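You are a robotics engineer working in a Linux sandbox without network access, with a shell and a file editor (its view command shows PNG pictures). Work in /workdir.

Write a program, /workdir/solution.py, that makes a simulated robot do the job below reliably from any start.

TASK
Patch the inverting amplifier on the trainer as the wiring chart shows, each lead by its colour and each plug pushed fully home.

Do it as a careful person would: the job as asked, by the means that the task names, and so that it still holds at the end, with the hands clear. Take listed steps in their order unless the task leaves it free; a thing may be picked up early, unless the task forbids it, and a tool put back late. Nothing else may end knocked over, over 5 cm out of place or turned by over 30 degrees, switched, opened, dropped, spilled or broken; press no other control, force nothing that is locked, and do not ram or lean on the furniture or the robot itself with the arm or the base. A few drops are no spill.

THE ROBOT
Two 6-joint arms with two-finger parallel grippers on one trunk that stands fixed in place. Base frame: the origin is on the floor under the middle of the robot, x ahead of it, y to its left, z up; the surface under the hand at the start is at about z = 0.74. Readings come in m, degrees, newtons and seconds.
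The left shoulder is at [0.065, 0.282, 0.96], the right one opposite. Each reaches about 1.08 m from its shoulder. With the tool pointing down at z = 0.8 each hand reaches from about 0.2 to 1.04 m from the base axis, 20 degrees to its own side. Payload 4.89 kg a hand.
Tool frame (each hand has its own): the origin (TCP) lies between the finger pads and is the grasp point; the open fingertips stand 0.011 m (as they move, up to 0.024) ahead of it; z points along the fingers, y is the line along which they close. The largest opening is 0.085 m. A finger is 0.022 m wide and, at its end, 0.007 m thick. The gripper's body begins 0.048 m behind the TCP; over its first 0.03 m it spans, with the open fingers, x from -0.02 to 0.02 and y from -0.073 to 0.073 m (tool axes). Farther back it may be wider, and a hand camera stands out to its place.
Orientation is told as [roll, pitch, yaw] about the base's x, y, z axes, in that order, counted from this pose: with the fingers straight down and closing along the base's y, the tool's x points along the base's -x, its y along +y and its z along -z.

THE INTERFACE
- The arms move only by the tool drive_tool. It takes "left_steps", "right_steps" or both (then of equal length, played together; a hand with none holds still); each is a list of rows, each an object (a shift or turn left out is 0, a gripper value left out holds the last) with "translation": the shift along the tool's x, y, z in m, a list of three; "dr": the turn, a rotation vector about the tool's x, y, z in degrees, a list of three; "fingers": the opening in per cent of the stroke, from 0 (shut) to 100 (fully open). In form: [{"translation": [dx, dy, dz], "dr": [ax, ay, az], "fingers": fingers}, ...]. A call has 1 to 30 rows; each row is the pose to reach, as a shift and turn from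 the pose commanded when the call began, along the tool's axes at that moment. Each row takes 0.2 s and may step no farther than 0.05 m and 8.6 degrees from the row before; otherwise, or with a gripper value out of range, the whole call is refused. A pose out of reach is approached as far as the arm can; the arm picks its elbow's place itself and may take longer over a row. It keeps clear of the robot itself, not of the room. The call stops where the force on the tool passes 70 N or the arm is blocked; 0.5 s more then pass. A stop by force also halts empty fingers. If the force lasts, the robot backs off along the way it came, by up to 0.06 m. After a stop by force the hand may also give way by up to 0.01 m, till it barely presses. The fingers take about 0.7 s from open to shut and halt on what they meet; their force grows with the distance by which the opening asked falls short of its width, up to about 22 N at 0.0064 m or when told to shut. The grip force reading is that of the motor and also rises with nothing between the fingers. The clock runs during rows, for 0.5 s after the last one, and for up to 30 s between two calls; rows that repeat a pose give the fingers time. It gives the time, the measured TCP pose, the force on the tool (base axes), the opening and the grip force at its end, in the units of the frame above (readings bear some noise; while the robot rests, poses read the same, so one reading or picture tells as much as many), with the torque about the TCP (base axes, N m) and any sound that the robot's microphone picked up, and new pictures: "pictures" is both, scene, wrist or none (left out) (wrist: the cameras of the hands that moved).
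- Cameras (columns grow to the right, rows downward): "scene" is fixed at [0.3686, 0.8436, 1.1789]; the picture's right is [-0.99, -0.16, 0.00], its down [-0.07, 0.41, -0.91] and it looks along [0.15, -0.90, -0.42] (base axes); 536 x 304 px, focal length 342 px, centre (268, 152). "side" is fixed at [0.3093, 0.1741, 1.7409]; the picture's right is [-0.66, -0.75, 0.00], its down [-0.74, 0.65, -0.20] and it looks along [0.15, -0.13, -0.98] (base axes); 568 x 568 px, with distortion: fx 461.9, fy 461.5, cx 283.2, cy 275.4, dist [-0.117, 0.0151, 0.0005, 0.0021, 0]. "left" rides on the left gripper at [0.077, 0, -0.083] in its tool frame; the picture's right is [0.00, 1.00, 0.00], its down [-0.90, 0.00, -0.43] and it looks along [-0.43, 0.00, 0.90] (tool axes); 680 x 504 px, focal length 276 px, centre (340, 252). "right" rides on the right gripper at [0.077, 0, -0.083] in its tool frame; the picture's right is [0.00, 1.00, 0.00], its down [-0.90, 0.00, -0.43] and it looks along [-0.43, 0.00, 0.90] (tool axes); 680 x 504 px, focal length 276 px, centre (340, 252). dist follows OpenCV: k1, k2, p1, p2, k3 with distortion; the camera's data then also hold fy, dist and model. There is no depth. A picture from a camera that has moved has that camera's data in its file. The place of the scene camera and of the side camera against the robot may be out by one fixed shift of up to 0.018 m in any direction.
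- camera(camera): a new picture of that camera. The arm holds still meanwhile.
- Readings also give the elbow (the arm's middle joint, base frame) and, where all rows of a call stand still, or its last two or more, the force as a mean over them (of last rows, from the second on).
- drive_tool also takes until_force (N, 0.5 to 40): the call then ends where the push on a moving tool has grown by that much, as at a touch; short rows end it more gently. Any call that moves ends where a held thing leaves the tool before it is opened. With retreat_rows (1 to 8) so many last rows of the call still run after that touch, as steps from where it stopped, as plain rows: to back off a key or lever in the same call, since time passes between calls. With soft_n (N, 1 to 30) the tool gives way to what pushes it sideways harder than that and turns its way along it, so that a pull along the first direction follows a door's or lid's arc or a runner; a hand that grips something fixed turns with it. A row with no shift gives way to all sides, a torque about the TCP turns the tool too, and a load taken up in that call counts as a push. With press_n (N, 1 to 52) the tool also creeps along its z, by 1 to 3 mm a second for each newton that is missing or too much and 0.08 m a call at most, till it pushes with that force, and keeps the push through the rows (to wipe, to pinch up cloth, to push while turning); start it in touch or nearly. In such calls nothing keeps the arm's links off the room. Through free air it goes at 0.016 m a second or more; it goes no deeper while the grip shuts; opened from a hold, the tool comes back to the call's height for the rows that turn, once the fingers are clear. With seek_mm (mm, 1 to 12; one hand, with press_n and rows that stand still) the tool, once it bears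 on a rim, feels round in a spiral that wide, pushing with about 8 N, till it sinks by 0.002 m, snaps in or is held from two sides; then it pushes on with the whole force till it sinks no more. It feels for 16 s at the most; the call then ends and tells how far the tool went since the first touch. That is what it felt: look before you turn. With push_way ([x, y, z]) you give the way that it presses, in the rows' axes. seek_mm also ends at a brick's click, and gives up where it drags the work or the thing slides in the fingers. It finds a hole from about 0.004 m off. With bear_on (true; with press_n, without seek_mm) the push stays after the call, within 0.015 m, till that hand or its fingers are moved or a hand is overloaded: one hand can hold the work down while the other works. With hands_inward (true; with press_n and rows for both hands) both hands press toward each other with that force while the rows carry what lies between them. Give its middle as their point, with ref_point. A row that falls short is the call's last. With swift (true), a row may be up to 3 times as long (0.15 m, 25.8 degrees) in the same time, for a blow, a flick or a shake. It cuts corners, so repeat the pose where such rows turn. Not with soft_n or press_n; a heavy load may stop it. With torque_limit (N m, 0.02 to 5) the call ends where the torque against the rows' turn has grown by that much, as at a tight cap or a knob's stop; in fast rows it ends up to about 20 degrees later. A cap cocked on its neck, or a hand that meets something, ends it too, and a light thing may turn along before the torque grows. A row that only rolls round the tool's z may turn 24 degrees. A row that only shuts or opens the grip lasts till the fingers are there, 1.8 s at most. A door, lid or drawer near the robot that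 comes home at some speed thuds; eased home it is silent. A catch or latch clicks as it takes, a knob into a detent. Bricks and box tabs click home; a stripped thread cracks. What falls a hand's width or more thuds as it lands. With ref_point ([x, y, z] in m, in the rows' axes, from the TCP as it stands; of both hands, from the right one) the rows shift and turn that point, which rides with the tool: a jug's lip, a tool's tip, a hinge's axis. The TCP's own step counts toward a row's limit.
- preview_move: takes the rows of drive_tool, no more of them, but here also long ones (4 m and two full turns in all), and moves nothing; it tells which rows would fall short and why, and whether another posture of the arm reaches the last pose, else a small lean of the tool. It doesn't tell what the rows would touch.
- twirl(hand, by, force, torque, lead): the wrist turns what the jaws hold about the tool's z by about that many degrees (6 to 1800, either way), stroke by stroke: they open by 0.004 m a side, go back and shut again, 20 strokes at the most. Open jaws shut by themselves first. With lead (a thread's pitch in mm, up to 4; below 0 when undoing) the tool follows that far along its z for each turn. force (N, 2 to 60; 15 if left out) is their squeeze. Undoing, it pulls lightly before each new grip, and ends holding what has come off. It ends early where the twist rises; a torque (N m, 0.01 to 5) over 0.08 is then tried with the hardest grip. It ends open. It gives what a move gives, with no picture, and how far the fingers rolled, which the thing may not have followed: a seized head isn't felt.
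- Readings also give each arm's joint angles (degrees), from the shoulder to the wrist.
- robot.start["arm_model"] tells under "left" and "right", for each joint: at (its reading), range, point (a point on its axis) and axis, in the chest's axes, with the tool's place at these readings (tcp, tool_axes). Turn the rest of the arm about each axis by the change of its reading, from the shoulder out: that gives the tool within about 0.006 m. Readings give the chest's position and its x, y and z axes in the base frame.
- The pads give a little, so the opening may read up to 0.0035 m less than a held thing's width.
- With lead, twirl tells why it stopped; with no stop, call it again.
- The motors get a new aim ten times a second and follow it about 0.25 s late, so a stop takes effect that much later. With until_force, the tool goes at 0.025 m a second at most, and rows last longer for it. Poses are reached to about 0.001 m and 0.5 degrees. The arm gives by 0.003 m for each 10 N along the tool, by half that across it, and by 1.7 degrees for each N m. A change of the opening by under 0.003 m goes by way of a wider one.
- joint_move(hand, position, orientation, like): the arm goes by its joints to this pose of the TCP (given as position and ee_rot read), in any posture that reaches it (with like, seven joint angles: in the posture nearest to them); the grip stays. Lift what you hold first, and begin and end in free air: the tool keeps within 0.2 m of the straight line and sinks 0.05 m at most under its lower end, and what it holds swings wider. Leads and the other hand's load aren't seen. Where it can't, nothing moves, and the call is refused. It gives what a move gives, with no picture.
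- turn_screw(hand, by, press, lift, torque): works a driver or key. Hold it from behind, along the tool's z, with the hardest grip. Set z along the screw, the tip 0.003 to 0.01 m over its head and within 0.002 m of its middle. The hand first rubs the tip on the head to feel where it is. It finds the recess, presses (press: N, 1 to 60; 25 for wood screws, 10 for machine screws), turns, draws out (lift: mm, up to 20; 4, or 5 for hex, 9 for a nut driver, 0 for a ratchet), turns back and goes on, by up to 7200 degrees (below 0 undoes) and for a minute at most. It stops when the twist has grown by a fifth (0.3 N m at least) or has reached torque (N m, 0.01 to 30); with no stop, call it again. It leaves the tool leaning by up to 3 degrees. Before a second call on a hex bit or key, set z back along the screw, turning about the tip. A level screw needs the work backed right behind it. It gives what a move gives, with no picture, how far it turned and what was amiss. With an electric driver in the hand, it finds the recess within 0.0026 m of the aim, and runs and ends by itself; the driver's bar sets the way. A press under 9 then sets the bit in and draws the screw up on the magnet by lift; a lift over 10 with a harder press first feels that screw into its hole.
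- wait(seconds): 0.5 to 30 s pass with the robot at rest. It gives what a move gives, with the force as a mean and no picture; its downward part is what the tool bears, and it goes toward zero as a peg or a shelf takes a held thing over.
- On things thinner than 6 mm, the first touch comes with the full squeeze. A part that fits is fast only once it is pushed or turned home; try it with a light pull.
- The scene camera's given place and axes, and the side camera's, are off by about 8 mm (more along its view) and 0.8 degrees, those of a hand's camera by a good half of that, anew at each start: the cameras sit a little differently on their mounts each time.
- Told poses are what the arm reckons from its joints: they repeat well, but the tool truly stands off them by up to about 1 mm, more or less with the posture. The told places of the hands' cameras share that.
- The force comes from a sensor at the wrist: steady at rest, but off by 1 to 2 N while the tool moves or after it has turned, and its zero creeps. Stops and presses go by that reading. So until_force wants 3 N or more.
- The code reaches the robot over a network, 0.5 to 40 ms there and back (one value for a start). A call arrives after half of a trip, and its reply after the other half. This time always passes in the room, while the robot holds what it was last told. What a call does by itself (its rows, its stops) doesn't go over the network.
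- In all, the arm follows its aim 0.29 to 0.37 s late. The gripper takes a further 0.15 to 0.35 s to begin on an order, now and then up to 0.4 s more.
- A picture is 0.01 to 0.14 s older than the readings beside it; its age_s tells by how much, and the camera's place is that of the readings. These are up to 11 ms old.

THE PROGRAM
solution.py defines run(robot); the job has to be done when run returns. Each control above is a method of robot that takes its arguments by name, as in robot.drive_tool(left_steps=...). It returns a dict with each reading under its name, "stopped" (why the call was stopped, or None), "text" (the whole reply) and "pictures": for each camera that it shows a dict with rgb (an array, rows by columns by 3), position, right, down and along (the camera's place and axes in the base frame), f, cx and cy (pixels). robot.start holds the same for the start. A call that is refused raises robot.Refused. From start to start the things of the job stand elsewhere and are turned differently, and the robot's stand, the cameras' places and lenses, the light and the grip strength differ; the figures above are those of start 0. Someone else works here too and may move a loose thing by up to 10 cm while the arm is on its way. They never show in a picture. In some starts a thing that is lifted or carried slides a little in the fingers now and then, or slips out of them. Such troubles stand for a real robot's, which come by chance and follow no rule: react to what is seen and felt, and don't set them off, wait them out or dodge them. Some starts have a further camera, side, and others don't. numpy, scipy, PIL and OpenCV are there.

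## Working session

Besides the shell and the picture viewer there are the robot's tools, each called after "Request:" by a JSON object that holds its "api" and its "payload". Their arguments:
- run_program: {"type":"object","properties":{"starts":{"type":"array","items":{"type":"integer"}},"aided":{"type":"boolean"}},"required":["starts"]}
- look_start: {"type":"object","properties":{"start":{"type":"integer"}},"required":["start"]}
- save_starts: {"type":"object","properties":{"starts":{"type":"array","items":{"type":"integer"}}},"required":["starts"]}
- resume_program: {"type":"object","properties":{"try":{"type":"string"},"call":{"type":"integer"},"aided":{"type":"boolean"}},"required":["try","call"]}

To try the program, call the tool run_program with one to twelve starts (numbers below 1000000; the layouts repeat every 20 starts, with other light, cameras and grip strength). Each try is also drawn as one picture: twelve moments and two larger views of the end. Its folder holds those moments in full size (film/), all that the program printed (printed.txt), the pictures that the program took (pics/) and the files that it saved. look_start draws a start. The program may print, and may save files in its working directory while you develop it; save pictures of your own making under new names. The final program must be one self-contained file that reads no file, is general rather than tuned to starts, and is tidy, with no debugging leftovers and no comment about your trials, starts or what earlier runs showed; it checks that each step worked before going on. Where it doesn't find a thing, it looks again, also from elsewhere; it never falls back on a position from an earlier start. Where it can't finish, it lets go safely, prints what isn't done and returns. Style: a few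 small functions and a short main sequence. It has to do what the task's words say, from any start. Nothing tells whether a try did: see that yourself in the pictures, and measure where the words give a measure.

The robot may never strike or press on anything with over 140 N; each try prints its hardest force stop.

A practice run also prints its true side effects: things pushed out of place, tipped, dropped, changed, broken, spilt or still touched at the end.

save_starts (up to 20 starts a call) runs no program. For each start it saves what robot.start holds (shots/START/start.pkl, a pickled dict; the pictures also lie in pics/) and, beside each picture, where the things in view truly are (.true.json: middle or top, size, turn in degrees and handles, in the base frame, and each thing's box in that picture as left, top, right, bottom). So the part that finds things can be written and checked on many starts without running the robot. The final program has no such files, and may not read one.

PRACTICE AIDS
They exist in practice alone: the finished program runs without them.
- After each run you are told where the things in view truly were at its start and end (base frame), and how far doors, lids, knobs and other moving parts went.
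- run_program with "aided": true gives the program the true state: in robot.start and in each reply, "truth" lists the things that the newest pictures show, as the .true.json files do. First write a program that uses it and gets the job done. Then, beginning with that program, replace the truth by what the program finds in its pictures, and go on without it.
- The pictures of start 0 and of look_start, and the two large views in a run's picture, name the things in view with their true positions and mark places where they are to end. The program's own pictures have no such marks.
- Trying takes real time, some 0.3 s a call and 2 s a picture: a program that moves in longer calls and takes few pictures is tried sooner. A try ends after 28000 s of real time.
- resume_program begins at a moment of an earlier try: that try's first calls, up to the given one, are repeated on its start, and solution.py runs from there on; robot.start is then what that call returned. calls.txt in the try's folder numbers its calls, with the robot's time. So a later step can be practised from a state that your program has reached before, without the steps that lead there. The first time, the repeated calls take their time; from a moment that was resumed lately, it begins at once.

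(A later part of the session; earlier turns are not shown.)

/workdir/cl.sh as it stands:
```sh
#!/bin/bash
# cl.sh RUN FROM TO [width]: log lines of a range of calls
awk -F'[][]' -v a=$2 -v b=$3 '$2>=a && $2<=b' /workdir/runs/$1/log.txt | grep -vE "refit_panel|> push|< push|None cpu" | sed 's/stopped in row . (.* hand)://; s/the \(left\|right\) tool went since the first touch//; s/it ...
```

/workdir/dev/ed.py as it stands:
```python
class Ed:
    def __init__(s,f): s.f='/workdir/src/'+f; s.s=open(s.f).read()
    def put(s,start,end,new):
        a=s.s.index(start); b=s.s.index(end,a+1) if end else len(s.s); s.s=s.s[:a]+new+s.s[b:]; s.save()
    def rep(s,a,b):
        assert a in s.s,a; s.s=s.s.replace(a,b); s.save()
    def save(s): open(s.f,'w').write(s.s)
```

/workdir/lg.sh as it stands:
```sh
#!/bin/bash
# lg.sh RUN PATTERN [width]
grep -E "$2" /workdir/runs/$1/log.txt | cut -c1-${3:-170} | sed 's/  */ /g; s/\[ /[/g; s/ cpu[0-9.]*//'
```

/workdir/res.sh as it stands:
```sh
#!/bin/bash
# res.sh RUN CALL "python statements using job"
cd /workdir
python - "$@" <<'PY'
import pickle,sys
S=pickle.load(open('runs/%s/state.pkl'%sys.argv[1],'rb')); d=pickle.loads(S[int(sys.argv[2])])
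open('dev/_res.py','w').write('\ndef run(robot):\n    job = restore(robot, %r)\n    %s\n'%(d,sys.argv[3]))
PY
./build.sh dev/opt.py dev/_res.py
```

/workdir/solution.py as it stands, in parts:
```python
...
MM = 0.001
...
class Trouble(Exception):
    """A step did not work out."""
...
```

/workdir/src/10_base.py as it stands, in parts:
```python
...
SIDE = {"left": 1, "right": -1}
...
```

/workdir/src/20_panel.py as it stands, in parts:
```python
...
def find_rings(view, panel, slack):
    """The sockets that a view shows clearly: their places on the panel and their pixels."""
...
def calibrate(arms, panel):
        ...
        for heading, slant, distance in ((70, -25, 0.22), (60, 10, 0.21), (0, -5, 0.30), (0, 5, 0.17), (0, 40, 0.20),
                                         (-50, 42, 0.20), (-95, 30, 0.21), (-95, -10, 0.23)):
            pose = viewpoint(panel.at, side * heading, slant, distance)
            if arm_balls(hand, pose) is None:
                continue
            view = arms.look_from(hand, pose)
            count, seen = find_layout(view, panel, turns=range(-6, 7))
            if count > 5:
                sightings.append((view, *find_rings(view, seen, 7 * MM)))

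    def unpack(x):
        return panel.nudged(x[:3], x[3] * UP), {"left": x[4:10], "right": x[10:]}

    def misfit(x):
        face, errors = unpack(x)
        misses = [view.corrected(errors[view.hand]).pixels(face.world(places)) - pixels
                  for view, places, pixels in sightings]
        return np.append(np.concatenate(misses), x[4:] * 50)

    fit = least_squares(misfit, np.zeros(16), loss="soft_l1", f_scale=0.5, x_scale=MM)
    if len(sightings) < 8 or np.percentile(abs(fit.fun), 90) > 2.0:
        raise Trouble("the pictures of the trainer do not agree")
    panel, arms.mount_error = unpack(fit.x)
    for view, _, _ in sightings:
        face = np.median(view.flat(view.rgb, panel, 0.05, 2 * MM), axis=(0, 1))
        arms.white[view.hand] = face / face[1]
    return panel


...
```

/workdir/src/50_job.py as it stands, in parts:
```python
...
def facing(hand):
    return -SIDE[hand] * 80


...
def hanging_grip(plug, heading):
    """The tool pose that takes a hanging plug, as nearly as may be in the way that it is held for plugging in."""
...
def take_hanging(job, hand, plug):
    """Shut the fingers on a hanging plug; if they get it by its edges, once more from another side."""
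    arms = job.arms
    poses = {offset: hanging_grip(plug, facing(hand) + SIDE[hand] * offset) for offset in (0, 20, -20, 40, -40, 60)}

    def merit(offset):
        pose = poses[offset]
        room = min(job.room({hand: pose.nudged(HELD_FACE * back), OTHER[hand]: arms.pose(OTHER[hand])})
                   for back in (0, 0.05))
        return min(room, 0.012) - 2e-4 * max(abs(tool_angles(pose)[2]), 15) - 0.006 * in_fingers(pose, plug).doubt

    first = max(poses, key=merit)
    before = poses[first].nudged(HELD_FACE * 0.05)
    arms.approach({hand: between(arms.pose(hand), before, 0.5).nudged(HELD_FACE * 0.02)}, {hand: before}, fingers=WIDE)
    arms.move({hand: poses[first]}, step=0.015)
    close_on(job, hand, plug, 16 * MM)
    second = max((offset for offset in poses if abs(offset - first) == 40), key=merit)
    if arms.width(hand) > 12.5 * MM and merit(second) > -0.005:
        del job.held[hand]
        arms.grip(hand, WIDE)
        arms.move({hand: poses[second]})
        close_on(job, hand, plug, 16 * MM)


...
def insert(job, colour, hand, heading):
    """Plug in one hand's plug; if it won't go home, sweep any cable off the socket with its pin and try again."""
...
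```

```bash
cd /workdir; ./lg.sh 030_start2 "FAULT|TROUBLE" 100 | head -12; ./cl.sh 030_start2 300 600 170 | grep -E "< spot_hanging|! take_hanging|w0.0 |TROUBLE|< choose|INHAND.*new|> hang_out|> put_down" | cut -c1-120 | head -64
```

```text
[130] FAULT ['right']
[132] TROUBLE blue a plug has slipped in the fingers
[304] FAULT ['left']
[308] TROUBLE orange the lead has slipped out of the fingers
[324] TROUBLE orange the fingers did not get the plug
[341] TROUBLE orange the fingers did not get the plug
[438] TROUBLE orange the plugs keep slipping
[534] TROUBLE orange the plugs keep slipping
[630] TROUBLE orange the plugs keep slipping
[651] FAULT ['right']
[653] TROUBLE green the lead has slipped out of the fingers
[721] FAULT ['left']
[301] > hang_out [., left, [0.5266 0.3362 0.9311]]
[306] t665 l [0.5175, 0.3877, 1.219] F[-0.5, 8.2, 2.4] w0.0 
[308] TROUBLE orange the lead has slipped out of the fingers
[311] < choose_pick [left, P([0.547 0.3238 0.7461] [-0.764 0.646 0. ] d0.17), 70] cpu1.1
[324] TROUBLE orange the fingers did not get the plug
[328] < choose_pick [left, P([0.563 0.2942 0.7461] [0.995 0.104 0. ] d0.19), -90] cpu0.9
[341] TROUBLE orange the fingers did not get the plug
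[345] < choose_pick [left, P([0.5293 0.3078 0.7461] [-0.918 0.396 0. ] d0.18), 70] cpu0.9
[358] > hang_out [., left, [0.5266 0.3362 0.9311]]
[371] < spot_hanging P([0.5235 0.318 0.9506] [-0.155 -0.738 -0.657] d0.06) cpu4.8
[374] > hang_out [., left, [0.5266 0.3362 0.9311]]
[387] < spot_hanging P([0.524 0.3251 0.9502] [-0.128 -0.713 -0.689] d0.07) cpu4.6
[390] > hang_out [., left, [0.5266 0.3362 0.9311]]
[403] < spot_hanging P([0.5263 0.3268 0.9494] [-0.123 -0.704 -0.699] d0.06) cpu3.7
[406] > hang_out [., left, [0.5266 0.3362 0.9311]]
[419] < spot_hanging P([0.5245 0.3266 0.9494] [-0.128 -0.704 -0.698] d0.06) cpu2.6
[422] > hang_out [., left, [0.5266 0.3362 0.9311]]
[435] < spot_hanging P([0.5233 0.328 0.9491] [-0.137 -0.701 -0.7 ] d0.06) cpu4.7
[438] TROUBLE orange the plugs keep slipping
[439] > hang_out [., left, [0.4666 0.1862 0.9311]]
[452] < spot_hanging P([0.4626 0.1777 0.9485] [-0.118 -0.682 -0.722] d0.06) cpu3.1
[458] > hang_out [., left, [0.4666 0.1862 0.9311]]
[471] < spot_hanging P([0.4628 0.1767 0.9471] [-0.102 -0.666 -0.739] d0.05) cpu3.4
[477] > hang_out [., left, [0.4666 0.1862 0.9311]]
[490] < spot_hanging P([0.4633 0.1768 0.9458] [-0.098 -0.651 -0.753] d0.05) cpu2.5
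[496] > hang_out [., left, [0.4666 0.1862 0.9311]]
[509] < spot_hanging P([0.4637 0.1767 0.9458] [-0.1 -0.643 -0.759] d0.06) cpu3.3
[515] > hang_out [., left, [0.4666 0.1862 0.9311]]
[528] < spot_hanging P([0.4635 0.1772 0.9456] [-0.088 -0.637 -0.766] d0.06) cpu2.7
[534] TROUBLE orange the plugs keep slipping
[535] > hang_out [., left, [0.4666 0.1862 0.9311]]
[548] < spot_hanging P([0.464 0.1771 0.9448] [-0.1 -0.645 -0.758] d0.06) cpu3.4
[554] > hang_out [., left, [0.4666 0.1862 0.9311]]
[567] < spot_hanging P([0.4637 0.1763 0.9442] [-0.076 -0.614 -0.786] d0.06) cpu3.4
[573] > hang_out [., left, [0.4666 0.1862 0.9311]]
[586] < spot_hanging P([0.4638 0.1786 0.9445] [-0.083 -0.625 -0.776] d0.06) cpu3.7
[592] > hang_out [., left, [0.4666 0.1862 0.9311]]
```

```bash
cd /workdir && python - <<'EOF'
import sys; sys.path.insert(0,'dev')
from ed import Ed
e=Ed('50_job.py')
e.rep('''    poses = {offset: hanging_grip(plug, facing(hand) + SIDE[hand] * offset) for offset in (0, 20, -20, 40, -40, 60)}
''','''    poses = {offset: hanging_grip(plug, facing(hand) + SIDE[hand] * offset)
             for offset in (0, 20, -20, 40, -40, 60, 80, 100)}
''')
EOF
./cl.sh 030_start2 311 341 200 | grep -vE "pic |find_plugs" | head -30;  ./res.sh 030_start2 358 "keep_trying(job,'orange'); overview(job)"; python dev/stat.py 030 | cut -c1-900
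```

```text
[311] > choose_pick [., {P([0.5579 0.3017 0.7461] [0.967 0.255 0. ] d0.12): 0.3157, P([0.547 0.3238 0.7461] [-0.764 0.646 0. ] d0.17): 0.2652}]
[311] > meeting_spot [., {left: P([0.0022 0. 0.0248] [0.94 0. 0.342] d1.00)}, [0.547 0.3238 0.7461]]
[311] < meeting_spot [0.5266 0.3362 0.9311] cpu0.8
[311] < choose_pick [left, P([0.547 0.3238 0.7461] [-0.764 0.646 0. ] d0.17), 70] cpu1.1
[312] t686 r [0.5506, -0.5197, 1.1502] F[0.3, 1.5, -0.8] w0.024 
[313] t691 l [0.6074, 0.2726, 0.8381] F[-0.5, 5.2, 3.2] w0.024 
[314] > straddle [., left, F([0.5548 0.3176 0.7686] z[-0.26 0.22 -0.94] h139.9), [-0.7645 0.6446 0. ], 0.0012]
[315] t693 l [0.5548, 0.3176, 0.819] F[-0.7, 5.1, 2.9] w0.024 
[316] t694 l [0.5544, 0.3177, 0.7889] F[-0.7, 5.2, 3.8] w0.024 
[317] t696 l [0.5552, 0.3177, 0.7774] F[0.4, -0.1, 1.3] w0.024 {'until_force': 5} FORCE 
[318] t697 l [0.5546, 0.3177, 0.7885] F[0.8, -0.4, -1.1] w0.024 
[319] t698 l [0.5236, 0.3436, 0.7883] F[0.7, 0.0, -1.2] w0.024 
[320] t700 l [0.5244, 0.3433, 0.7692] F[-0.1, 0.0, 1.2] w0.024 {'until_force': 5} 
[321] t702 l [0.5552, 0.3178, 0.7687] F[-1.4, 0.3, -0.3] w0.024 {'until_force': 6} 
[321] < straddle True cpu0.0
[322] t704 l [0.5553, 0.3178, 0.7687] F[-0.8, 0.2, -0.3] w0.01 
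[323] t705 l [0.5553, 0.3178, 0.7686] F[-1.0, 0.3, 0.0] w0.004 
[324] t707 l [0.5552, 0.3178, 0.7686] F[-1.0, 0.7, -0.2] w0.024 
[324] ! pick_up Trouble('the fingers did not get the plug')
[324] ! patch Trouble('the fingers did not get the plug')
[324] TROUBLE orange the fingers did not get the plug
[325] t717 l [0.5543, 0.3174, 0.991] F[0.9, -1.0, -0.4] w0.024 {'until_force': 4} 
[325] > patch [., orange]
[325] > pick_up [., orange]
[326] t722 l [0.4972, 0.4008, 0.9998] F[2.2, -6.2, -3.9] w0.024 | r [0.4965, -0.328, 0.9996] F[1.2, 1.2, 1.0] w0.024 
[328] > choose_pick [., {P([0.5724 0.309 0.7461] [-0.895 0.445 0. ] d0.10): 0.3106, P([0.563 0.2942 0.7461] [0.995 0.104 0. ] d0.19): 0.2374}]
[328] > meeting_spot [., {left: P([0.003 0. 0.0202] [-1. -0. 0.] d1.00)}, [0.563 0.2942 0.7461]]
[328] < meeting_spot [0.5266 0.3362 0.9311] cpu0.7
[328] < choose_pick [left, P([0.563 0.2942 0.7461] [0.995 0.104 0. ] d0.19), -90] cpu0.9
[329] t730 r [0.5502, -0.5201, 1.1501] F[0.3, 1.2, -1.1] w0.024 
1 | share | ['0.96'] | ['2253'] | [74] TROUBLE red a plug has slipped in the fingers | [135] TROUBLE red a plug does not go home | [197] TROUBLE blue the lead has slipped out of the fingers | [389] TROUBLE purple a plug has slipped in the fingers | [517] TROUBLE green a plug has slipped in the fingers | reach:2 | thud@70 | thud, thud@194 | thud@513 | press@317 black [ 0.3  5.2 27.   0.6]
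10 | share | ['0.94'] | ['2389'] | [74] TROUBLE red a plug has slipped in the fingers | [169] TROUBLE blue the lead has slipped out of the fingers | [326] TROUBLE purple a plug has slipped in the fingers | [452] TROUBLE green a plug has slipped in the fingers | [488] TROUBLE green a plug does not go home | thud, thud@70 | thud, thud@166 | thud@448 | press@568 yellow [ 0.4  1.8 26.   0.7]
14 | share | ['0.79'] | ['2150'] | [58] TROUBLE red the lead has slipped out of the fingers | [126] TROUBLE blue the lead has slipped out of the fingers | [219] TROUBLE black a plug has slipped in the fingers | [377] TROUBLE orange a plug has slipped in the fingers | reach:2 | thud, thud@55 | thud@125 | thud@215 | pop@378 | press@168 blue [ 0.2  4.7 25.  -0.4] | low@168 blue 5.8 | press@173 blue [ 0.1  1.7 23.   0.3] | press@255 black [ 0.3  2.2 19.  -0.6] | press@375 orange [ 0.3  1.7 20.   0.5] | press@405 orange [ 0.2  1.8 20.  -0.5] | low@405 orange 4.6 | press@557 yellow [ 0.1  2.2 23.  -1.1] | press@565 yellow [ 0.3  5.3 23.  -0.6]
2 | share | ['0.96'] | ['3467'] | [132] TROUBLE blue a plug has slipped in the fingers | [308] TROUBLE orange the lead has slipped out of the fingers | [321] < straddle True cpu0.0 | [324] TROUBLE orange the fingers did not get the plug | [338] < straddle True cpu0.0 | [341] TROUBLE orange the fingers did not get the plug | [355] < straddle True cpu0.0 | [438] TROUBLE orange the plugs keep slipping | [534] TROUBLE orange the plugs keep slipping | [630] TROUBLE orange the plugs keep slipping | [653] TROUBLE green the lead has slipped out of the fingers | [725] TROUBLE yellow the lead has slipped out of the fingers | [779] TROUBLE yellow a plug does not go home | [835] < straddle True cpu0.0 | [838] TROUBLE orange the fingers did not get the plug | [851] TROUBLE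 orange the fingers did not get the plug | [865] TROUBLE orange the fingers came down on something | [879] TROUBLE orange the fing
5 | share | ['0.83'] | ['1878'] | [58] TROUBLE red the lead has slipped out of the fingers | [144] TROUBLE blue the lead has slipped out of the fingers | [230] TROUBLE black a plug has slipped in the fingers | [364] TROUBLE orange a plug has slipped in the fingers | stop@463 | thud, thud@55 | thud@143 | thud@226 | pop@365 | press@126 red [ 0.   4.9 20.   3.8] | low@495 yellow 4.1
9 | share | ['0.64'] | ['2517'] | [58] TROUBLE red the lead has slipped out of the fingers | [75] < straddle True cpu0.0 | [143] TROUBLE red a plug does not go home | [160] TROUBLE red a hand fell short of its aim | [274] TROUBLE blue the lead has slipped out of the fingers | [362] TROUBLE black a plug has slipped in the fingers | [503] TROUBLE orange a plug has slipped in the fingers | [554] < straddle True cpu0.0 | reach:6 | stop@67 | stop@71 | stop@165 | stop@550 | thud, thud@55 | pop@144 | thud@273 | thud@358 | pop@504 | inhand@78 red [6.  0.2 3.7] | press@133 red [ 0.1  0.9 21.   5.8] | press@142 red [ 0.1  0.3 20.   5.7] | inhand@186 red [-1.3  0.5  4.4] | press@256 red [ 0.2  0.3 21.   5.8] | press@323 blue [ 0.2  0.3 22.   4.1] | inhand@378 black [ 2.5 -0.5 -4.7]
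inhand 102 [ -5.6  -1.3 -13.8] [-1.1 -0.8 -3.9] [ 0.4 -0.1 -0.4] [2.5 0.7 1.8] [6.  0.9 4.4]
spring 97 [ 0.   0.1 19.  -1.2] [ 0.1  0.2 19.  -1. ] [ 0.2  0.4 22.   1. ] [ 0.4  4.3 25.   4. ] [ 0.6  5.3 29.   5.8]
low 88 -2.7 -1.8 0.4 2.4 5.8
rounds [ 7 83  5]
```

Request:
{"api": "resume_program", "payload": {"try": "030_start2", "call": 358, "aided": true}}

```text
start 2: the program ran to its end; ended at 1109 s after 146 calls; force stops 0; side effects: none; picture: runs/031_start2/film.png
truly, at the start (base frame, m): red patch lead middle [0.555, -0.341, 0.742]; red patch plug middle [0.531, -0.241, 0.745], turned 96.0 degrees; red patch plug middle [0.571, -0.239, 0.745], turned 95.0 degrees; blue patch lead middle [0.436, 0.41, 0.742]; blue patch plug middle [0.416, 0.309, 0.745], turned 100.0 degrees; blue patch plug middle [0.456, 0.309, 0.745], turned 85.0 degrees; black patch lead middle [0.507, 0.374, 0.742]; black patch plug middle [0.496, 0.272, 0.745], turned 84.0 degrees; black patch plug middle [0.536, 0.275, 0.745], turned 103.0 degrees; yellow patch lead middle [0.287, 0.401, 0.742]; yellow patch plug middle [0.323, 0.304, 0.745], turned 138.0 degrees; yellow patch plug middle [0.357, 0.325, 0.745], turned 130.0 degrees; green patch lead middle [0.468, -0.321, 0.742]; green patch plug middle [0.441, -0.221, 0.745], turned 85.0 degrees; green patch plug middle [0.481, -0.219, 0.745], turned 101.0 degrees; orange patch lead middle [0.566, 0.407, 0.742]
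truly, at the end (base frame, m): red patch lead middle [0.621, 0.093, 0.818]; red patch plug middle [0.566, 0.03, 0.8], turned 54.0 degrees; red patch plug middle [0.578, 0.154, 0.8], turned -65.0 degrees; blue patch lead middle [0.592, 0.078, 0.825]; blue patch plug middle [0.533, 0.159, 0.8], turned 130.0 degrees; blue patch plug middle [0.562, -0.015, 0.8], turned -112.0 degrees; black patch lead middle [0.568, 0.144, 0.838]; black patch plug middle [0.488, 0.163, 0.8], turned 154.0 degrees; black patch plug middle [0.545, 0.077, 0.8], turned -67.0 degrees; yellow patch lead middle [0.287, 0.401, 0.742]; yellow patch plug middle [0.323, 0.304, 0.745], turned 138.0 degrees; yellow patch plug middle [0.357, 0.325, 0.745], turned 130.0 degrees; green patch lead middle [0.468, -0.321, 0.742]; green patch plug middle [0.441, -0.221, 0.745], turned 85.0 degrees; green patch plug middle [0.481, -0.219, 0.745], turned 101.0 degrees; orange patch lead middle [0.463, -0.039, 0.818]
Trouble with the orange lead: the plugs keep slipping.
```

```bash
cd /workdir && ./lg.sh 031_start2 "< spot_hanging|take_hanging|w0.0 |TROUBLE|reach|< choose|INHAND|> hang_out|put_down" 160 | head -40
```

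```text
[2] > hang_out [., left, [0.5266 0.3362 0.9311]]
[15] < spot_hanging P([0.5229 0.3195 0.951 ] [-0.155 -0.716 -0.68 ] d0.06)
[15] > take_hanging [., right, P([0.5229 0.3195 0.951 ] [-0.155 -0.716 -0.68 ] d0.06)]
[18] < take_hanging None
[18] > hang_out [., left, [0.5266 0.3362 0.9311]]
[31] < spot_hanging P([0.5228 0.3262 0.95 ] [-0.126 -0.697 -0.706] d0.06)
[31] > take_hanging [., right, P([0.5228 0.3262 0.95 ] [-0.126 -0.697 -0.706] d0.06)]
[34] < take_hanging None
[34] > hang_out [., left, [0.5266 0.3362 0.9311]]
[47] < spot_hanging P([0.523 0.3278 0.9487] [-0.13 -0.687 -0.714] d0.06)
[47] > take_hanging [., right, P([0.523 0.3278 0.9487] [-0.13 -0.687 -0.714] d0.06)]
[50] < take_hanging None
[50] > hang_out [., left, [0.5266 0.3362 0.9311]]
[63] < spot_hanging P([0.5258 0.3271 0.9493] [-0.135 -0.694 -0.708] d0.06)
[63] > take_hanging [., right, P([0.5258 0.3271 0.9493] [-0.135 -0.694 -0.708] d0.06)]
[66] < take_hanging None
[66] > hang_out [., left, [0.5266 0.3362 0.9311]]
[79] < spot_hanging P([0.5227 0.328 0.9482] [-0.117 -0.691 -0.714] d0.06)
[79] > take_hanging [., right, P([0.5227 0.328 0.9482] [-0.117 -0.691 -0.714] d0.06)]
[82] < take_hanging None
[82] TROUBLE orange the plugs keep slipping
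[83] > hang_out [., left, [0.4666 0.1862 0.9311]]
[96] < spot_hanging P([0.4634 0.1784 0.9488] [-0.106 -0.679 -0.726] d0.06)
[96] > take_hanging [., right, P([0.4634 0.1784 0.9488] [-0.106 -0.679 -0.726] d0.06)]
[102] < take_hanging None
[102] > hang_out [., right, [0.4666 0.1862 0.9311]]
[115] < spot_hanging P([0.4978 0.1431 0.9377] [0.404 0.061 -0.913] d0.09)
[115] > take_hanging [., left, P([0.4978 0.1431 0.9377] [0.404 0.061 -0.913] d0.09)]
[121] < take_hanging None
```

```bash
cd /workdir && sed -i 's/0.006 \* in_fingers(pose, plug).doubt/0.01 * in_fingers(pose, plug).doubt/' src/50_job.py; ./cl.sh 030_start1 108 135 210 | grep -E "INHAND|press_n|spring|< spot|TROUBLE"; echo; ./cl.sh 030_start10 460 488 210 | grep -E "INHAND|press_n|spring|< spot|TROUBLE"; echo;  ./cl.sh 030_start2 750 779 210 | grep -E "INHAND|press_n|spring|< spot|TROUBLE"; echo; ./cl.sh 030_start9 100 143 210 | grep -E "INHAND|press_n|spring|< spot|TROUBLE"
```

```text
[115] < spot_hanging P([0.4268 0.4248 0.9505] [ 0.36 -0.322 -0.876] d0.12) cpu5.4
[119] INHAND left new ax/lat/face [ 2.5 0.4 -2.7]
[128] t250 l [0.4977, 0.2674, 0.8299] F[0.9, -1.6, 2.0] w0.0109 {'press_n': 16, 'seek_mm': 6} sank {'': [-0.0027, 0.0051, -0.0091]}
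[134] t275 l [0.4997, 0.2678, 0.8298] F[-0.2, -1.0, 1.5] w0.0109 {'press_n': 16, 'seek_mm': 6} sank {'': [-0.0008, 0.0055, -0.0093]}
[135] TROUBLE red a plug does not go home

[464] < spot_hanging P([ 0.4986 -0.1498 0.9379] [-0.006 -0.095 -0.995] d0.06) cpu1.5
[468] INHAND left new ax/lat/face [ 1.3 -0.3 -3.9]
[477] t1044 l [0.4639, 0.2105, 0.8274] F[0.1, -0.3, 0.8] w0.0108 {'press_n': 16, 'seek_mm': 6} sank {'': [-0.0014, 0.0067, -0.0107]}
[479] spring 0.1 sank 1.3 push 23 rest 3.2
[485] t1067 l [0.4637, 0.2099, 0.827] F[-0.1, -0.6, 1.1] w0.0108 {'press_n': 16, 'seek_mm': 6} sank {'': [-0.0019, 0.0062, -0.0109]}
[487] spring 0.2 sank 1.2 push 21 rest 0.7
[488] TROUBLE green a plug does not go home

[750] < spot_hanging P([0.53 0.3355 0.9417] [-0.006 0.009 -1. ] d0.07) cpu3.1
[754] INHAND right new ax/lat/face [ 3.8 0.8 -7.5]
[763] t1700 l [0.4186, 0.1881, 0.8255] F[0.2, -1.3, 2.2] w0.0108 {'press_n': 16, 'seek_mm': 6} sank {'': [-0.0013, 0.0022, -0.0108]}
[766] spring 0.2 sank 5.1 push 21 rest 2.4
[770] t1724 r [0.4147, 0.0518, 0.8371] F[4.0, -0.6, 7.2] w0.0112 {'press_n': 16, 'seek_mm': 6} {'': [0.0004, -0.0055, -0.0039]}
[770] INHAND right CHANGE ax/lat/face [ 1.5 0. -9.5]
[776] t1748 r [0.4185, 0.0509, 0.8164] F[0.2, -0.7, 2.1] w0.0108 {'press_n': 16, 'seek_mm': 6} sank {'': [0.0038, -0.0069, -0.0207]}
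[776] INHAND right CHANGE ax/lat/face [ -6. 0.3 -14. ]
[778] spring 0.2 sank 0.4 push 21 rest 1.2
[779] TROUBLE yellow a plug does not go home

[100] INHAND right CHANGE ax/lat/face [ 8.2 -11.8 -24. ]
[111] < spot_hanging P([ 0.5955 -0.1618 0.947 ] [ 0.157 -0.38 -0.911] d0.14) cpu3.3
[115] INHAND right new ax/lat/face [ 1.1 -0.2 -0.4]
[124] t238 l [0.6155, 0.2365, 0.8195] F[-0.3, 0.4, 1.2] w0.0099 {'press_n': 16, 'seek_mm': 6} sank {'': [-0.0007, 0.0012, -0.0067], 'heard': 'snap'}
[126] spring 0.2 sank 0.2 push 21 rest -0.3
[130] t250 r [0.6048, 0.0895, 0.8262] F[-0.9, -0.6, 1.0] w0.0099 {'press_n': 16, 'seek_mm': 6} sank {'': [0.0017, 0.0014, -0.0095]}
[133] spring 0.1 sank 0.9 push 21 rest 5.8
[139] t273 r [0.6053, 0.0903, 0.8264] F[0.6, -0.7, 1.2] w0.0099 {'press_n': 16, 'seek_mm': 6} sank {'': [0.0023, 0.003, -0.0093]}
[142] spring 0.1 sank 0.3 push 20 rest 5.7
[143] TROUBLE red a plug does not go home
```

```bash
cd /workdir && python - <<'EOF'
import sys; sys.path.insert(0,'dev')
from ed import Ed
e=Ed('20_panel.py')
e.rep('''                sightings.append((view, *find_rings(view, seen, 7 * MM)))

''','''                sightings.append((view, *find_rings(view, seen, 7 * MM)))
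    if len(sightings) < 8:
        raise Trouble("the trainer is seen in too few pictures")

''')
e.rep("if len(sightings) < 8 or np.percentile","if np.percentile")
EOF
./final.sh; cp solution.py dev/final_a.py; sed -n '/^def patch(/,$p' solution.py
```

```text
undefined {'trouble', 'refusal'} 1287 lines
def patch(job, colour):
    """Take a lead by both its plugs and push them into their sockets."""
    if not job.held:
        pick_up(job, colour)
    take_both_plugs(job, colour)
    headings = socket_headings(job, colour)
    carry_over(job, colour, headings)
    for hand in SIDE:
        insert(job, colour, hand, headings[hand])
    job.patched.append(colour)
    withdraw(job)


def keep_trying(job, colour):
    """Patch a lead, taking up again after trouble; end with both hands empty and clear."""
    for attempt in range(7):
        try:
            rise(job)
            if job.held and attempt in (3, 6):
                put_down(job)
            if colour not in job.patched and attempt < 6:
                patch(job, colour)
            return
        except Trouble as trouble:
            print(f"Trouble with the {colour} lead: {trouble}.")
    let_go(job)


def leads_in_place(job):
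    """Look at the trainer from several sides; give the leads whose plugs are both seen standing in their sockets."""
    arms = job.arms
    views = []
    rise(job)
    for hand, side in SIDE.items():
        arms.approach({OTHER[hand]: rest_pose(OTHER[hand])})
        views += [arms.look_from(hand, viewpoint(job.panel.at, side * heading, slant, 0.34))
                  for heading, slant in ((60, -25), (-20, 32))]
    shares = {(colour, hand): max(standing_share(view, colour, job.socket(colour, hand)) for view in views)
              for colour, hand in product(job.patched, SIDE)}
    return [colour for colour in job.patched if min(shares[colour, hand] for hand in SIDE) > 0.45]


def set_up(arms):
    """Find the trainer and read the chart, looking anew if that fails."""
    for _ in range(2):
        with suppress(Trouble):
            return Job(arms)
    return Job(arms)


def run(robot):
    arms = Arms(robot)
    done = []
    try:
        job = set_up(arms)
        for colour in patching_order(job.wiring) * 2:
            if colour not in job.patched:
                keep_trying(job, colour)
        done = leads_in_place(job)
        arms.approach({hand: rest_pose(hand) for hand in SIDE})
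    except Trouble as trouble:
        print(f"Stopped: {trouble}.")
    for colour in HUES:
        if colour not in done:
            print(f"Not done: the {colour} lead is not seen patched.")
```

Request:
{"api": "run_program", "payload": {"starts": [100,101,102,103,104,105,106,107,108,109]}}

```text
start 100: the program ran to its end; ended at 944 s after 429 calls; force stops 0; side effects: none; picture: runs/032_start100/film.png
truly, at the start (base frame, m): red patch lead middle [0.659, -0.286, 0.742]; red patch plug middle [0.651, -0.183, 0.745], turned 87.0 degrees; red patch plug middle [0.691, -0.188, 0.745], turned 85.0 degrees; blue patch lead middle [0.471, 0.384, 0.742]; blue patch plug middle [0.463, 0.281, 0.745], turned 107.0 degrees; blue patch plug middle [0.503, 0.286, 0.745], turned 92.0 degrees; black patch lead middle [0.564, 0.396, 0.742]; black patch plug middle [0.544, 0.295, 0.745], turned 79.0 degrees; black patch plug middle [0.584, 0.295, 0.745], turned 98.0 degrees; yellow patch lead middle [0.381, 0.401, 0.742]; yellow patch plug middle [0.385, 0.298, 0.745], turned 113.0 degrees; yellow patch plug middle [0.424, 0.308, 0.745], turned 98.0 degrees; green patch lead middle [0.536, -0.281, 0.742]; green patch plug middle [0.495, -0.187, 0.745], turned 93.0 degrees; green patch plug middle [0.534, -0.179, 0.745], turned 110.0 degrees; orange patch lead middle [0.63, 0.384, 0.742]
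truly, at the end (base frame, m): red patch lead middle [0.606, 0.121, 0.819]; red patch plug middle [0.562, 0.05, 0.8], turned 64.0 degrees; red patch plug middle [0.551, 0.174, 0.8], turned -54.0 degrees; blue patch lead middle [0.58, 0.102, 0.829]; blue patch plug middle [0.506, 0.17, 0.8], turned 143.0 degrees; blue patch plug middle [0.566, 0.005, 0.8], turned -100.0 degrees; black patch lead middle [0.542, 0.163, 0.839]; black patch plug middle [0.461, 0.166, 0.8], turned 165.0 degrees; black patch plug middle [0.533, 0.092, 0.8], turned -55.0 degrees; yellow patch lead middle [0.457, 0.102, 0.848]; yellow patch plug middle [0.399, 0.16, 0.8], turned 114.0 degrees; yellow patch plug middle [0.408, 0.061, 0.8], turned -175.0 degrees; green patch lead middle [0.495, 0.016, 0.841]; green patch plug middle [0.413, 0.011, 0.8], turned 7.0 degrees; green patch plug middle [0.483, 0.088, 0.8], turned -73.0 degrees; orange patch lead middle [0.487, -0.032, 0.837]

start 101: the program ran to its end; ended at 879 s after 427 calls; force stops 0; side effects: none; picture: runs/032_start101/film.png
truly, at the start (base frame, m): red patch lead middle [0.61, -0.15, 0.742]; red patch plug middle [0.638, -0.051, 0.745], turned 67.0 degrees; red patch plug middle [0.674, -0.069, 0.745], turned 65.0 degrees; blue patch lead middle [0.439, 0.466, 0.742]; blue patch plug middle [0.414, 0.366, 0.745], turned 97.0 degrees; blue patch plug middle [0.454, 0.364, 0.745], turned 82.0 degrees; black patch lead middle [0.555, 0.494, 0.742]; black patch plug middle [0.5, 0.407, 0.745], turned 59.0 degrees; black patch plug middle [0.538, 0.393, 0.745], turned 77.0 degrees; yellow patch lead middle [0.387, 0.521, 0.742]; yellow patch plug middle [0.325, 0.439, 0.745], turned 73.0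 degrees; yellow patch plug middle [0.361, 0.422, 0.745], turned 58.0 degrees; green patch lead middle [0.433, -0.204, 0.742]; green patch plug middle [0.435, -0.103, 0.745], turned 65.0 degrees; green patch plug middle [0.474, -0.109, 0.745], turned 90.0 degrees; orange patch lead middle [0.617, 0.474, 0.742]
truly, at the end (base frame, m): red patch lead middle [0.55, 0.186, 0.825]; red patch plug middle [0.49, 0.126, 0.8], turned 52.0 degrees; red patch plug middle [0.505, 0.25, 0.8], turned -66.0 degrees; blue patch lead middle [0.519, 0.173, 0.831]; blue patch plug middle [0.461, 0.255, 0.8], turned 128.0 degrees; blue patch plug middle [0.484, 0.081, 0.8], turned -112.0 degrees; black patch lead middle [0.492, 0.237, 0.846]; black patch plug middle [0.416, 0.261, 0.8], turned 113.0 degrees; black patch plug middle [0.471, 0.173, 0.8], turned -68.0 degrees; yellow patch lead middle [0.401, 0.206, 0.845]; yellow patch plug middle [0.354, 0.268, 0.8], turned 94.0 degrees; yellow patch plug middle [0.342, 0.169, 0.8], turned -106.0 degrees; green patch lead middle [0.416, 0.107, 0.837]; green patch plug middle [0.336, 0.12, 0.8], turned -6.0 degrees; green patch plug middle [0.421, 0.18, 0.8], turned -85.0 degrees; orange patch lead middle [0.399, 0.062, 0.835]

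start 102: the program ran to its end; ended at 958 s after 443 calls; force stops 0; side effects: none; picture: runs/032_start102/film.png
truly, at the start (base frame, m): red patch lead middle [0.555, -0.341, 0.742]; red patch plug middle [0.531, -0.241, 0.745], turned 96.0 degrees; red patch plug middle [0.571, -0.239, 0.745], turned 95.0 degrees; blue patch lead middle [0.436, 0.41, 0.742]; blue patch plug middle [0.416, 0.309, 0.745], turned 100.0 degrees; blue patch plug middle [0.456, 0.309, 0.745], turned 85.0 degrees; black patch lead middle [0.507, 0.374, 0.742]; black patch plug middle [0.496, 0.272, 0.745], turned 84.0 degrees; black patch plug middle [0.536, 0.275, 0.745], turned 103.0 degrees; yellow patch lead middle [0.287, 0.401, 0.742]; yellow patch plug middle [0.323, 0.304, 0.745], turned 138.0 degrees; yellow patch plug middle [0.357, 0.325, 0.745], turned 130.0 degrees; green patch lead middle [0.468, -0.321, 0.742]; green patch plug middle [0.441, -0.221, 0.745], turned 85.0 degrees; green patch plug middle [0.481, -0.219, 0.745], turned 101.0 degrees; orange patch lead middle [0.566, 0.407, 0.742]
truly, at the end (base frame, m): red patch lead middle [0.622, 0.092, 0.818]; red patch plug middle [0.566, 0.03, 0.8], turned 54.0 degrees; red patch plug middle [0.578, 0.154, 0.8], turned -66.0 degrees; blue patch lead middle [0.593, 0.078, 0.832]; blue patch plug middle [0.533, 0.159, 0.8], turned 130.0 degrees; blue patch plug middle [0.562, -0.015, 0.8], turned -111.0 degrees; black patch lead middle [0.567, 0.144, 0.838]; black patch plug middle [0.488, 0.163, 0.8], turned 153.0 degrees; black patch plug middle [0.545, 0.077, 0.8], turned -67.0 degrees; yellow patch lead middle [0.454, 0.09, 0.839]; yellow patch plug middle [0.426, 0.169,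 0.8], turned 24.0 degrees; yellow patch plug middle [0.417, 0.069, 0.8], turned 164.0 degrees; green patch lead middle [0.492, 0.01, 0.841]; green patch plug middle [0.412, 0.02, 0.8], turned -4.0 degrees; green patch plug middle [0.496, 0.082, 0.8], turned -83.0 degrees; orange patch lead middle [0.477, -0.037, 0.836]

start 103: the program ran to its end; ended at 970 s after 435 calls; force stops 0; side effects: none; picture: runs/032_start103/film.png
truly, at the start (base frame, m): red patch lead middle [0.61, -0.221, 0.742]; red patch plug middle [0.569, -0.126, 0.745], turned 106.0 degrees; red patch plug middle [0.608, -0.118, 0.745], turned 105.0 degrees; blue patch lead middle [0.375, 0.324, 0.742]; blue patch plug middle [0.3, 0.25, 0.745], turned 65.0 degrees; blue patch plug middle [0.335, 0.232, 0.745], turned 61.0 degrees; black patch lead middle [0.487, 0.452, 0.742]; black patch plug middle [0.463, 0.352, 0.745], turned 77.0 degrees; black patch plug middle [0.503, 0.35, 0.745], turned 96.0 degrees; yellow patch lead middle [0.335, 0.477, 0.742]; yellow patch plug middle [0.33, 0.374, 0.745], turned 106.0 degrees; yellow patch plug middle [0.369, 0.38, 0.745], turned 100.0 degrees; green patch lead middle [0.481, -0.226, 0.742]; green patch plug middle [0.445, -0.13, 0.745], turned 90.0 degrees; green patch plug middle [0.485, -0.124, 0.745], turned 107.0 degrees; orange patch lead middle [0.62, 0.467, 0.742]
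truly, at the end (base frame, m): red patch lead middle [0.629, 0.161, 0.823]; red patch plug middle [0.573, 0.099, 0.8], turned 55.0 degrees; red patch plug middle [0.583, 0.223, 0.8], turned -64.0 degrees; blue patch lead middle [0.599, 0.145, 0.833]; blue patch plug middle [0.539, 0.227, 0.8], turned 131.0 degrees; blue patch plug middle [0.569, 0.054, 0.8], turned -110.0 degrees; black patch lead middle [0.488, 0.152, 0.843]; black patch plug middle [0.552, 0.146, 0.8], turned 25.0 degrees; black patch plug middle [0.494, 0.231, 0.8], turned 154.0 degrees; yellow patch lead middle [0.48, 0.171, 0.854]; yellow patch plug middle [0.432, 0.237, 0.8], turned 116.0 degrees; yellow patch plug middle [0.424, 0.137, 0.8], turned 165.0 degrees; green patch lead middle [0.5, 0.082, 0.852]; green patch plug middle [0.419, 0.087, 0.8], turned 0.0 degrees; green patch plug middle [0.502, 0.15, 0.8], turned -82.0 degrees; orange patch lead middle [0.485, 0.032, 0.843]
Trouble with the black lead: the plug is no longer where it was seen.

start 104: the program ran to its end; ended at 888 s after 426 calls; force stops 0; side effects: none; picture: runs/032_start104/film.png
truly, at the start (base frame, m): red patch lead middle [0.573, -0.245, 0.743]; red patch plug middle [0.575, -0.147, 0.745], turned -113.0 degrees; red patch plug middle [0.611, -0.144, 0.745], turned 85.0 degrees; blue patch lead middle [0.474, 0.443, 0.742]; blue patch plug middle [0.453, 0.342, 0.745], turned 99.0 degrees; blue patch plug middle [0.492, 0.342, 0.745], turned 84.0 degrees; black patch lead middle [0.55, 0.49, 0.742]; black patch plug middle [0.549, 0.387, 0.745], turned 90.0 degrees; black patch plug middle [0.588, 0.394, 0.745], turned 109.0 degrees; yellow patch lead middle [0.393,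 0.511, 0.742]; yellow patch plug middle [0.351, 0.416, 0.745], turned 86.0 degrees; yellow patch plug middle [0.39, 0.408, 0.745], turned 71.0 degrees; green patch lead middle [0.523, -0.231, 0.744]; green patch plug middle [0.488, -0.133, 0.745], turned 83.0 degrees; green patch plug middle [0.528, -0.129, 0.745], turned -180.0 degrees; orange patch lead middle [0.699, 0.463, 0.742]
truly, at the end (base frame, m): red patch lead middle [0.596, 0.198, 0.818]; red patch plug middle [0.551, 0.128, 0.8], turned 63.0 degrees; red patch plug middle [0.543, 0.252, 0.8], turned -56.0 degrees; blue patch lead middle [0.569, 0.179, 0.829]; blue patch plug middle [0.498, 0.25, 0.8], turned 140.0 degrees; blue patch plug middle [0.553, 0.083, 0.8], turned -101.0 degrees; black patch lead middle [0.532, 0.245, 0.839]; black patch plug middle [0.453, 0.247, 0.8], turned -177.0 degrees; black patch plug middle [0.523, 0.171, 0.8], turned -58.0 degrees; yellow patch lead middle [0.444, 0.181, 0.854]; yellow patch plug middle [0.391, 0.243, 0.8], turned 103.0 degrees; yellow patch plug middle [0.397, 0.143, 0.8], turned 174.0 degrees; green patch lead middle [0.473, 0.094, 0.832]; green patch plug middle [0.4, 0.093, 0.8], turned 96.0 degrees; green patch plug middle [0.473, 0.168, 0.8], turned -164.0 degrees; orange patch lead middle [0.473, 0.048, 0.834]

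start 105: the program ran to its end; ended at 968 s after 453 calls; force stops 0; side effects: none; picture: runs/032_start105/film.png
truly, at the start (base frame, m): red patch lead middle [0.64, -0.324, 0.742]; red patch plug middle [0.622, -0.223, 0.745], turned 92.0 degrees; red patch plug middle [0.662, -0.224, 0.745], turned 91.0 degrees; blue patch lead middle [0.483, 0.352, 0.744]; blue patch plug middle [0.499, 0.253, 0.745], turned -165.0 degrees; blue patch plug middle [0.537, 0.261, 0.745], turned 149.0 degrees; black patch lead middle [0.609, 0.389, 0.742]; black patch plug middle [0.586, 0.288, 0.745], turned 78.0 degrees; black patch plug middle [0.626, 0.287, 0.745], turned 96.0 degrees; yellow patch lead middle [0.425, 0.369, 0.743]; yellow patch plug middle [0.391, 0.27, 0.745], turned 98.0 degrees; yellow patch plug middle [0.427, 0.27, 0.745], turned -101.0 degrees; green patch lead middle [0.583, -0.306, 0.742]; green patch plug middle [0.548, -0.209, 0.745], turned 89.0 degrees; green patch plug middle [0.587, -0.203, 0.745], turned 106.0 degrees; orange patch lead middle [0.675, 0.399, 0.742]
truly, at the end (base frame, m): red patch lead middle [0.679, 0.082, 0.817]; red patch plug middle [0.63, 0.015, 0.8], turned 59.0 degrees; red patch plug middle [0.63, 0.14, 0.8], turned -61.0 degrees; blue patch lead middle [0.652, 0.066, 0.829]; blue patch plug middle [0.585, 0.14, 0.8], turned 135.0 degrees; blue patch plug middle [0.63, -0.029, 0.8], turned -105.0 degrees; black patch lead middle [0.619, 0.131, 0.839]; black patch plug middle [0.54, 0.14, 0.8], turned 161.0 degrees; black patch plug middle [0.605, 0.06, 0.8], turned -61.0 degrees; yellow patch lead middle [0.464, 0.095, 0.823]; yellow patch plug middle [0.478, 0.14, 0.8], turned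 -61.0 degrees; yellow patch plug middle [0.478, 0.04, 0.8], turned -20.0 degrees; green patch lead middle [0.559, -0.011, 0.843]; green patch plug middle [0.478, -0.01, 0.8], turned 1.0 degrees; green patch plug middle [0.555, 0.06, 0.8], turned -77.0 degrees; orange patch lead middle [0.549, -0.059, 0.843]
Trouble with the yellow lead: a plug does not go home.

start 106: the program ran to its end; ended at 863 s after 407 calls; force stops 0; side effects: none; picture: runs/032_start106/film.png
truly, at the start (base frame, m): red patch lead middle [0.711, -0.217, 0.742]; red patch plug middle [0.694, -0.115, 0.745], turned 92.0 degrees; red patch plug middle [0.734, -0.116, 0.745], turned 91.0 degrees; blue patch lead middle [0.511, 0.467, 0.742]; blue patch plug middle [0.495, 0.366, 0.745], turned 103.0 degrees; blue patch plug middle [0.535, 0.367, 0.745], turned 88.0 degrees; black patch lead middle [0.606, 0.445, 0.742]; black patch plug middle [0.596, 0.343, 0.745], turned 85.0 degrees; black patch plug middle [0.636, 0.347, 0.745], turned 104.0 degrees; yellow patch lead middle [0.426, 0.493, 0.742]; yellow patch plug middle [0.413, 0.391, 0.745], turned 103.0 degrees; yellow patch plug middle [0.453, 0.394, 0.745], turned 88.0 degrees; green patch lead middle [0.591, -0.227, 0.742]; green patch plug middle [0.542, -0.137, 0.745], turned 98.0 degrees; green patch plug middle [0.581, -0.125, 0.745], turned 114.0 degrees; orange patch lead middle [0.66, 0.526, 0.742]
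truly, at the end (base frame, m): red patch lead middle [0.723, 0.197, 0.811]; red patch plug middle [0.679, 0.13, 0.8], turned 63.0 degrees; red patch plug middle [0.677, 0.255, 0.8], turned -59.0 degrees; blue patch lead middle [0.701, 0.181, 0.831]; blue patch plug middle [0.632, 0.254, 0.8], turned 136.0 degrees; blue patch plug middle [0.68, 0.085, 0.8], turned -104.0 degrees; black patch lead middle [0.667, 0.244, 0.836]; black patch plug middle [0.587, 0.253, 0.8], turned 161.0 degrees; black patch plug middle [0.653, 0.175, 0.8], turned -60.0 degrees; yellow patch lead middle [0.579, 0.192, 0.843]; yellow patch plug middle [0.525, 0.252, 0.8], turned 121.0 degrees; yellow patch plug middle [0.526, 0.152, 0.8], turned 171.0 degrees; green patch lead middle [0.608, 0.102, 0.844]; green patch plug middle [0.527, 0.102, 0.8], turned 3.0 degrees; green patch plug middle [0.603, 0.174, 0.8], turned -77.0 degrees; orange patch lead middle [0.599, 0.055, 0.843]

start 107: the program ran to its end; ended at 956 s after 452 calls; force stops 0; side effects: none; picture: runs/032_start107/film.png
truly, at the start (base frame, m): red patch lead middle [0.649, -0.374, 0.743]; red patch plug middle [0.7, -0.287, 0.745], turned -132.0 degrees; red patch plug middle [0.723, -0.302, 0.745], turned 64.0 degrees; blue patch lead middle [0.539, 0.313, 0.742]; blue patch plug middle [0.554, 0.211, 0.745], turned 119.0 degrees; blue patch plug middle [0.591, 0.224, 0.745], turned 105.0 degrees; black patch lead middle [0.639, 0.339, 0.742]; black patch plug middle [0.641, 0.236, 0.745], turned 92.0 degrees; black patch plug middle [0.68, 0.244, 0.745], turned 110.0 degrees; yellow patch lead middle [0.432, 0.297, 0.742]; yellow patch plug middle [0.456, 0.197, 0.745], turned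 140.0 degrees; yellow patch plug middle [0.492, 0.214, 0.745], turned 126.0 degrees; green patch lead middle [0.623, -0.365, 0.744]; green patch plug middle [0.603, -0.272, 0.745], turned 110.0 degrees; green patch plug middle [0.646, -0.258, 0.745], turned 99.0 degrees; orange patch lead middle [0.761, 0.34, 0.742]
truly, at the end (base frame, m): red patch lead middle [0.75, 0.055, 0.81]; red patch plug middle [0.709, -0.014, 0.8], turned 63.0 degrees; red patch plug middle [0.7, 0.111, 0.8], turned -56.0 degrees; blue patch lead middle [0.728, 0.037, 0.831]; blue patch plug middle [0.655, 0.107, 0.8], turned 139.0 degrees; blue patch plug middle [0.712, -0.059, 0.8], turned -101.0 degrees; black patch lead middle [0.692, 0.098, 0.832]; black patch plug middle [0.611, 0.104, 0.8], turned 164.0 degrees; black patch plug middle [0.681, 0.029, 0.8], turned -57.0 degrees; yellow patch lead middle [0.607, 0.042, 0.841]; yellow patch plug middle [0.549, 0.1, 0.8], turned 124.0 degrees; yellow patch plug middle [0.556, 0.0, 0.8], turned 174.0 degrees; green patch lead middle [0.631, -0.049, 0.832]; green patch plug middle [0.559, -0.05, 0.8], turned 96.0 degrees; green patch plug middle [0.631, 0.025, 0.8], turned -163.0 degrees; orange patch lead middle [0.633, -0.094, 0.835]

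start 108: the program ran to its end; ended at 941 s after 450 calls; force stops 0; side effects: none; picture: runs/032_start108/film.png
truly, at the start (base frame, m): red patch lead middle [0.484, -0.273, 0.742]; red patch plug middle [0.492, -0.169, 0.745], turned 79.0 degrees; red patch plug middle [0.527, -0.182, 0.745], turned 117.0 degrees; blue patch lead middle [0.423, 0.433, 0.743]; blue patch plug middle [0.354, 0.356, 0.745], turned 31.0 degrees; blue patch plug middle [0.389, 0.336, 0.745], turned -6.0 degrees; black patch lead middle [0.471, 0.464, 0.744]; black patch plug middle [0.443, 0.366, 0.745], turned -95.0 degrees; black patch plug middle [0.478, 0.361, 0.745], turned -170.0 degrees; yellow patch lead middle [0.26, 0.471, 0.742]; yellow patch plug middle [0.264, 0.368, 0.745], turned 112.0 degrees; yellow patch plug middle [0.303, 0.377, 0.745], turned 97.0 degrees; green patch lead middle [0.411, -0.309, 0.742]; green patch plug middle [0.432, -0.222, 0.745], turned -156.0 degrees; orange patch lead middle [0.517, 0.468, 0.742]; orange patch plug middle [0.52, 0.367, 0.745], turned -116.0 degrees
truly, at the end (base frame, m): red patch lead middle [0.505, 0.151, 0.827]; red patch plug middle [0.448, 0.088, 0.8], turned 55.0 degrees; red patch plug middle [0.457, 0.212, 0.8], turned -64.0 degrees; blue patch lead middle [0.473, 0.134, 0.832]; blue patch plug middle [0.412, 0.216, 0.8], turned 111.0 degrees; blue patch plug middle [0.445, 0.043, 0.8], turned -110.0 degrees; black patch lead middle [0.444, 0.197, 0.86]; black patch plug middle [0.427, 0.134, 0.8], turned -65.0 degrees; black patch plug middle [0.368, 0.219, 0.8], turned -154.0 degrees; yellow patch lead middle [0.336, 0.144, 0.825]; yellow patch plug middle [0.306, 0.223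, 0.8], turned -14.0 degrees; yellow patch plug middle [0.298, 0.124, 0.8], turned 176.0 degrees; green patch lead middle [0.375, 0.066, 0.839]; green patch plug middle [0.295, 0.074, 0.8], turned -2.0 degrees; green patch plug middle [0.377, 0.138, 0.8], turned -82.0 degrees; orange patch lead middle [0.36, 0.018, 0.836]

start 109: the program ran to its end; ended at 884 s after 411 calls; force stops 0; side effects: none; picture: runs/032_start109/film.png
truly, at the start (base frame, m): red patch lead middle [0.608, -0.265, 0.743]; red patch plug middle [0.633, -0.165, 0.745], turned -144.0 degrees; red patch plug middle [0.669, -0.182, 0.745], turned 96.0 degrees; blue patch lead middle [0.471, 0.433, 0.742]; blue patch plug middle [0.45, 0.333, 0.745], turned 99.0 degrees; blue patch plug middle [0.49, 0.332, 0.745], turned 84.0 degrees; black patch lead middle [0.576, 0.452, 0.742]; black patch plug middle [0.554, 0.351, 0.745], turned 78.0 degrees; black patch plug middle [0.594, 0.35, 0.745], turned 96.0 degrees; yellow patch lead middle [0.373, 0.448, 0.742]; yellow patch plug middle [0.346, 0.349, 0.745], turned 95.0 degrees; yellow patch plug middle [0.386, 0.346, 0.745], turned 80.0 degrees; green patch lead middle [0.552, -0.23, 0.743]; green patch plug middle [0.501, -0.142, 0.745], turned 163.0 degrees; green patch plug middle [0.538, -0.129, 0.745], turned -176.0 degrees; orange patch lead middle [0.651, 0.45, 0.742]
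truly, at the end (base frame, m): red patch lead middle [0.667, 0.163, 0.818]; red patch plug middle [0.612, 0.1, 0.8], turned 55.0 degrees; red patch plug middle [0.622, 0.224, 0.8], turned -64.0 degrees; blue patch lead middle [0.638, 0.148, 0.831]; blue patch plug middle [0.577, 0.228, 0.8], turned 131.0 degrees; blue patch plug middle [0.608, 0.055, 0.8], turned -110.0 degrees; black patch lead middle [0.611, 0.214, 0.839]; black patch plug middle [0.532, 0.231, 0.8], turned 155.0 degrees; black patch plug middle [0.59, 0.147, 0.8], turned -66.0 degrees; yellow patch lead middle [0.519, 0.17, 0.844]; yellow patch plug middle [0.47, 0.236, 0.8], turned 115.0 degrees; yellow patch plug middle [0.462, 0.137, 0.8], turned 165.0 degrees; green patch lead middle [0.539, 0.08, 0.844]; green patch plug middle [0.458, 0.087, 0.8], turned -3.0 degrees; green patch plug middle [0.541, 0.151, 0.8], turned -83.0 degrees; orange patch lead middle [0.524, 0.031, 0.843]
```

```bash
cd /workdir; ls runs/032_start100 runs/032_start100/film; ls runs/032_start100/pics | tail -8; tail -5 runs/032_start100/calls.txt | cut -c1-250; cat runs/032_start100/pics/$(ls runs/032_start100/pics | grep json | tail -1); cat > dev/ends.py <<'EOF'
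import sys,glob,cv2,numpy as np
T=[]
for d in sorted(glob.glob('/workdir/runs/%s_*'%sys.argv[1]))[int(sys.argv[2]):int(sys.argv[3])]:
    P=sorted(glob.glob(d+'/pics/*.png'))
    for k in (-2,-1):
        im=cv2.resize(cv2.imread(P[k])[120:340,170:510],None,fx=1.5,fy=1.5,interpolation=cv2.INTER_CUBIC)
        cv2.putText(im,d.split('_')[-1],(4,14),0,0.5,(255,255,0),1); T.append(im)
while len(T)%4: T.append(T[0]*0)
cv2.imwrite('/workdir/v/m.png',np.vstack([np.hstack(T[i:i+4]) for i in range(0,len(T),4)]))
EOF
python dev/ends.py 032 0 10
```

```text
runs/032_start100:
calls.txt
film
film.png
pics
printed.txt
solution.py

runs/032_start100/film:
00_0s.png
01_39s.png
02_62s.png
03_101s.png
04_149s.png
05_195s.png
06_293s.png
07_370s.png
08_521s.png
09_739s.png
10_821s.png
11_944s.png
473_left.json
473_left.png
475_left.json
475_left.png
478_right.json
478_right.png
480_right.json
480_right.png
425 935.2 s drive_tool
426 935.2 s camera
427 939.3 s drive_tool
428 939.3 s camera
429 944.0 s drive_tool
{"position": [0.3226, -0.0181, 1.0786], "right": [-0.3386, 0.9409, -0.0015], "down": [0.6339, 0.2294, 0.7385], "along": [0.6953, 0.2491, -0.6742], "f": 275.9, "cx": 340.0, "cy": 252.0, "age_s": 0.024}
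```

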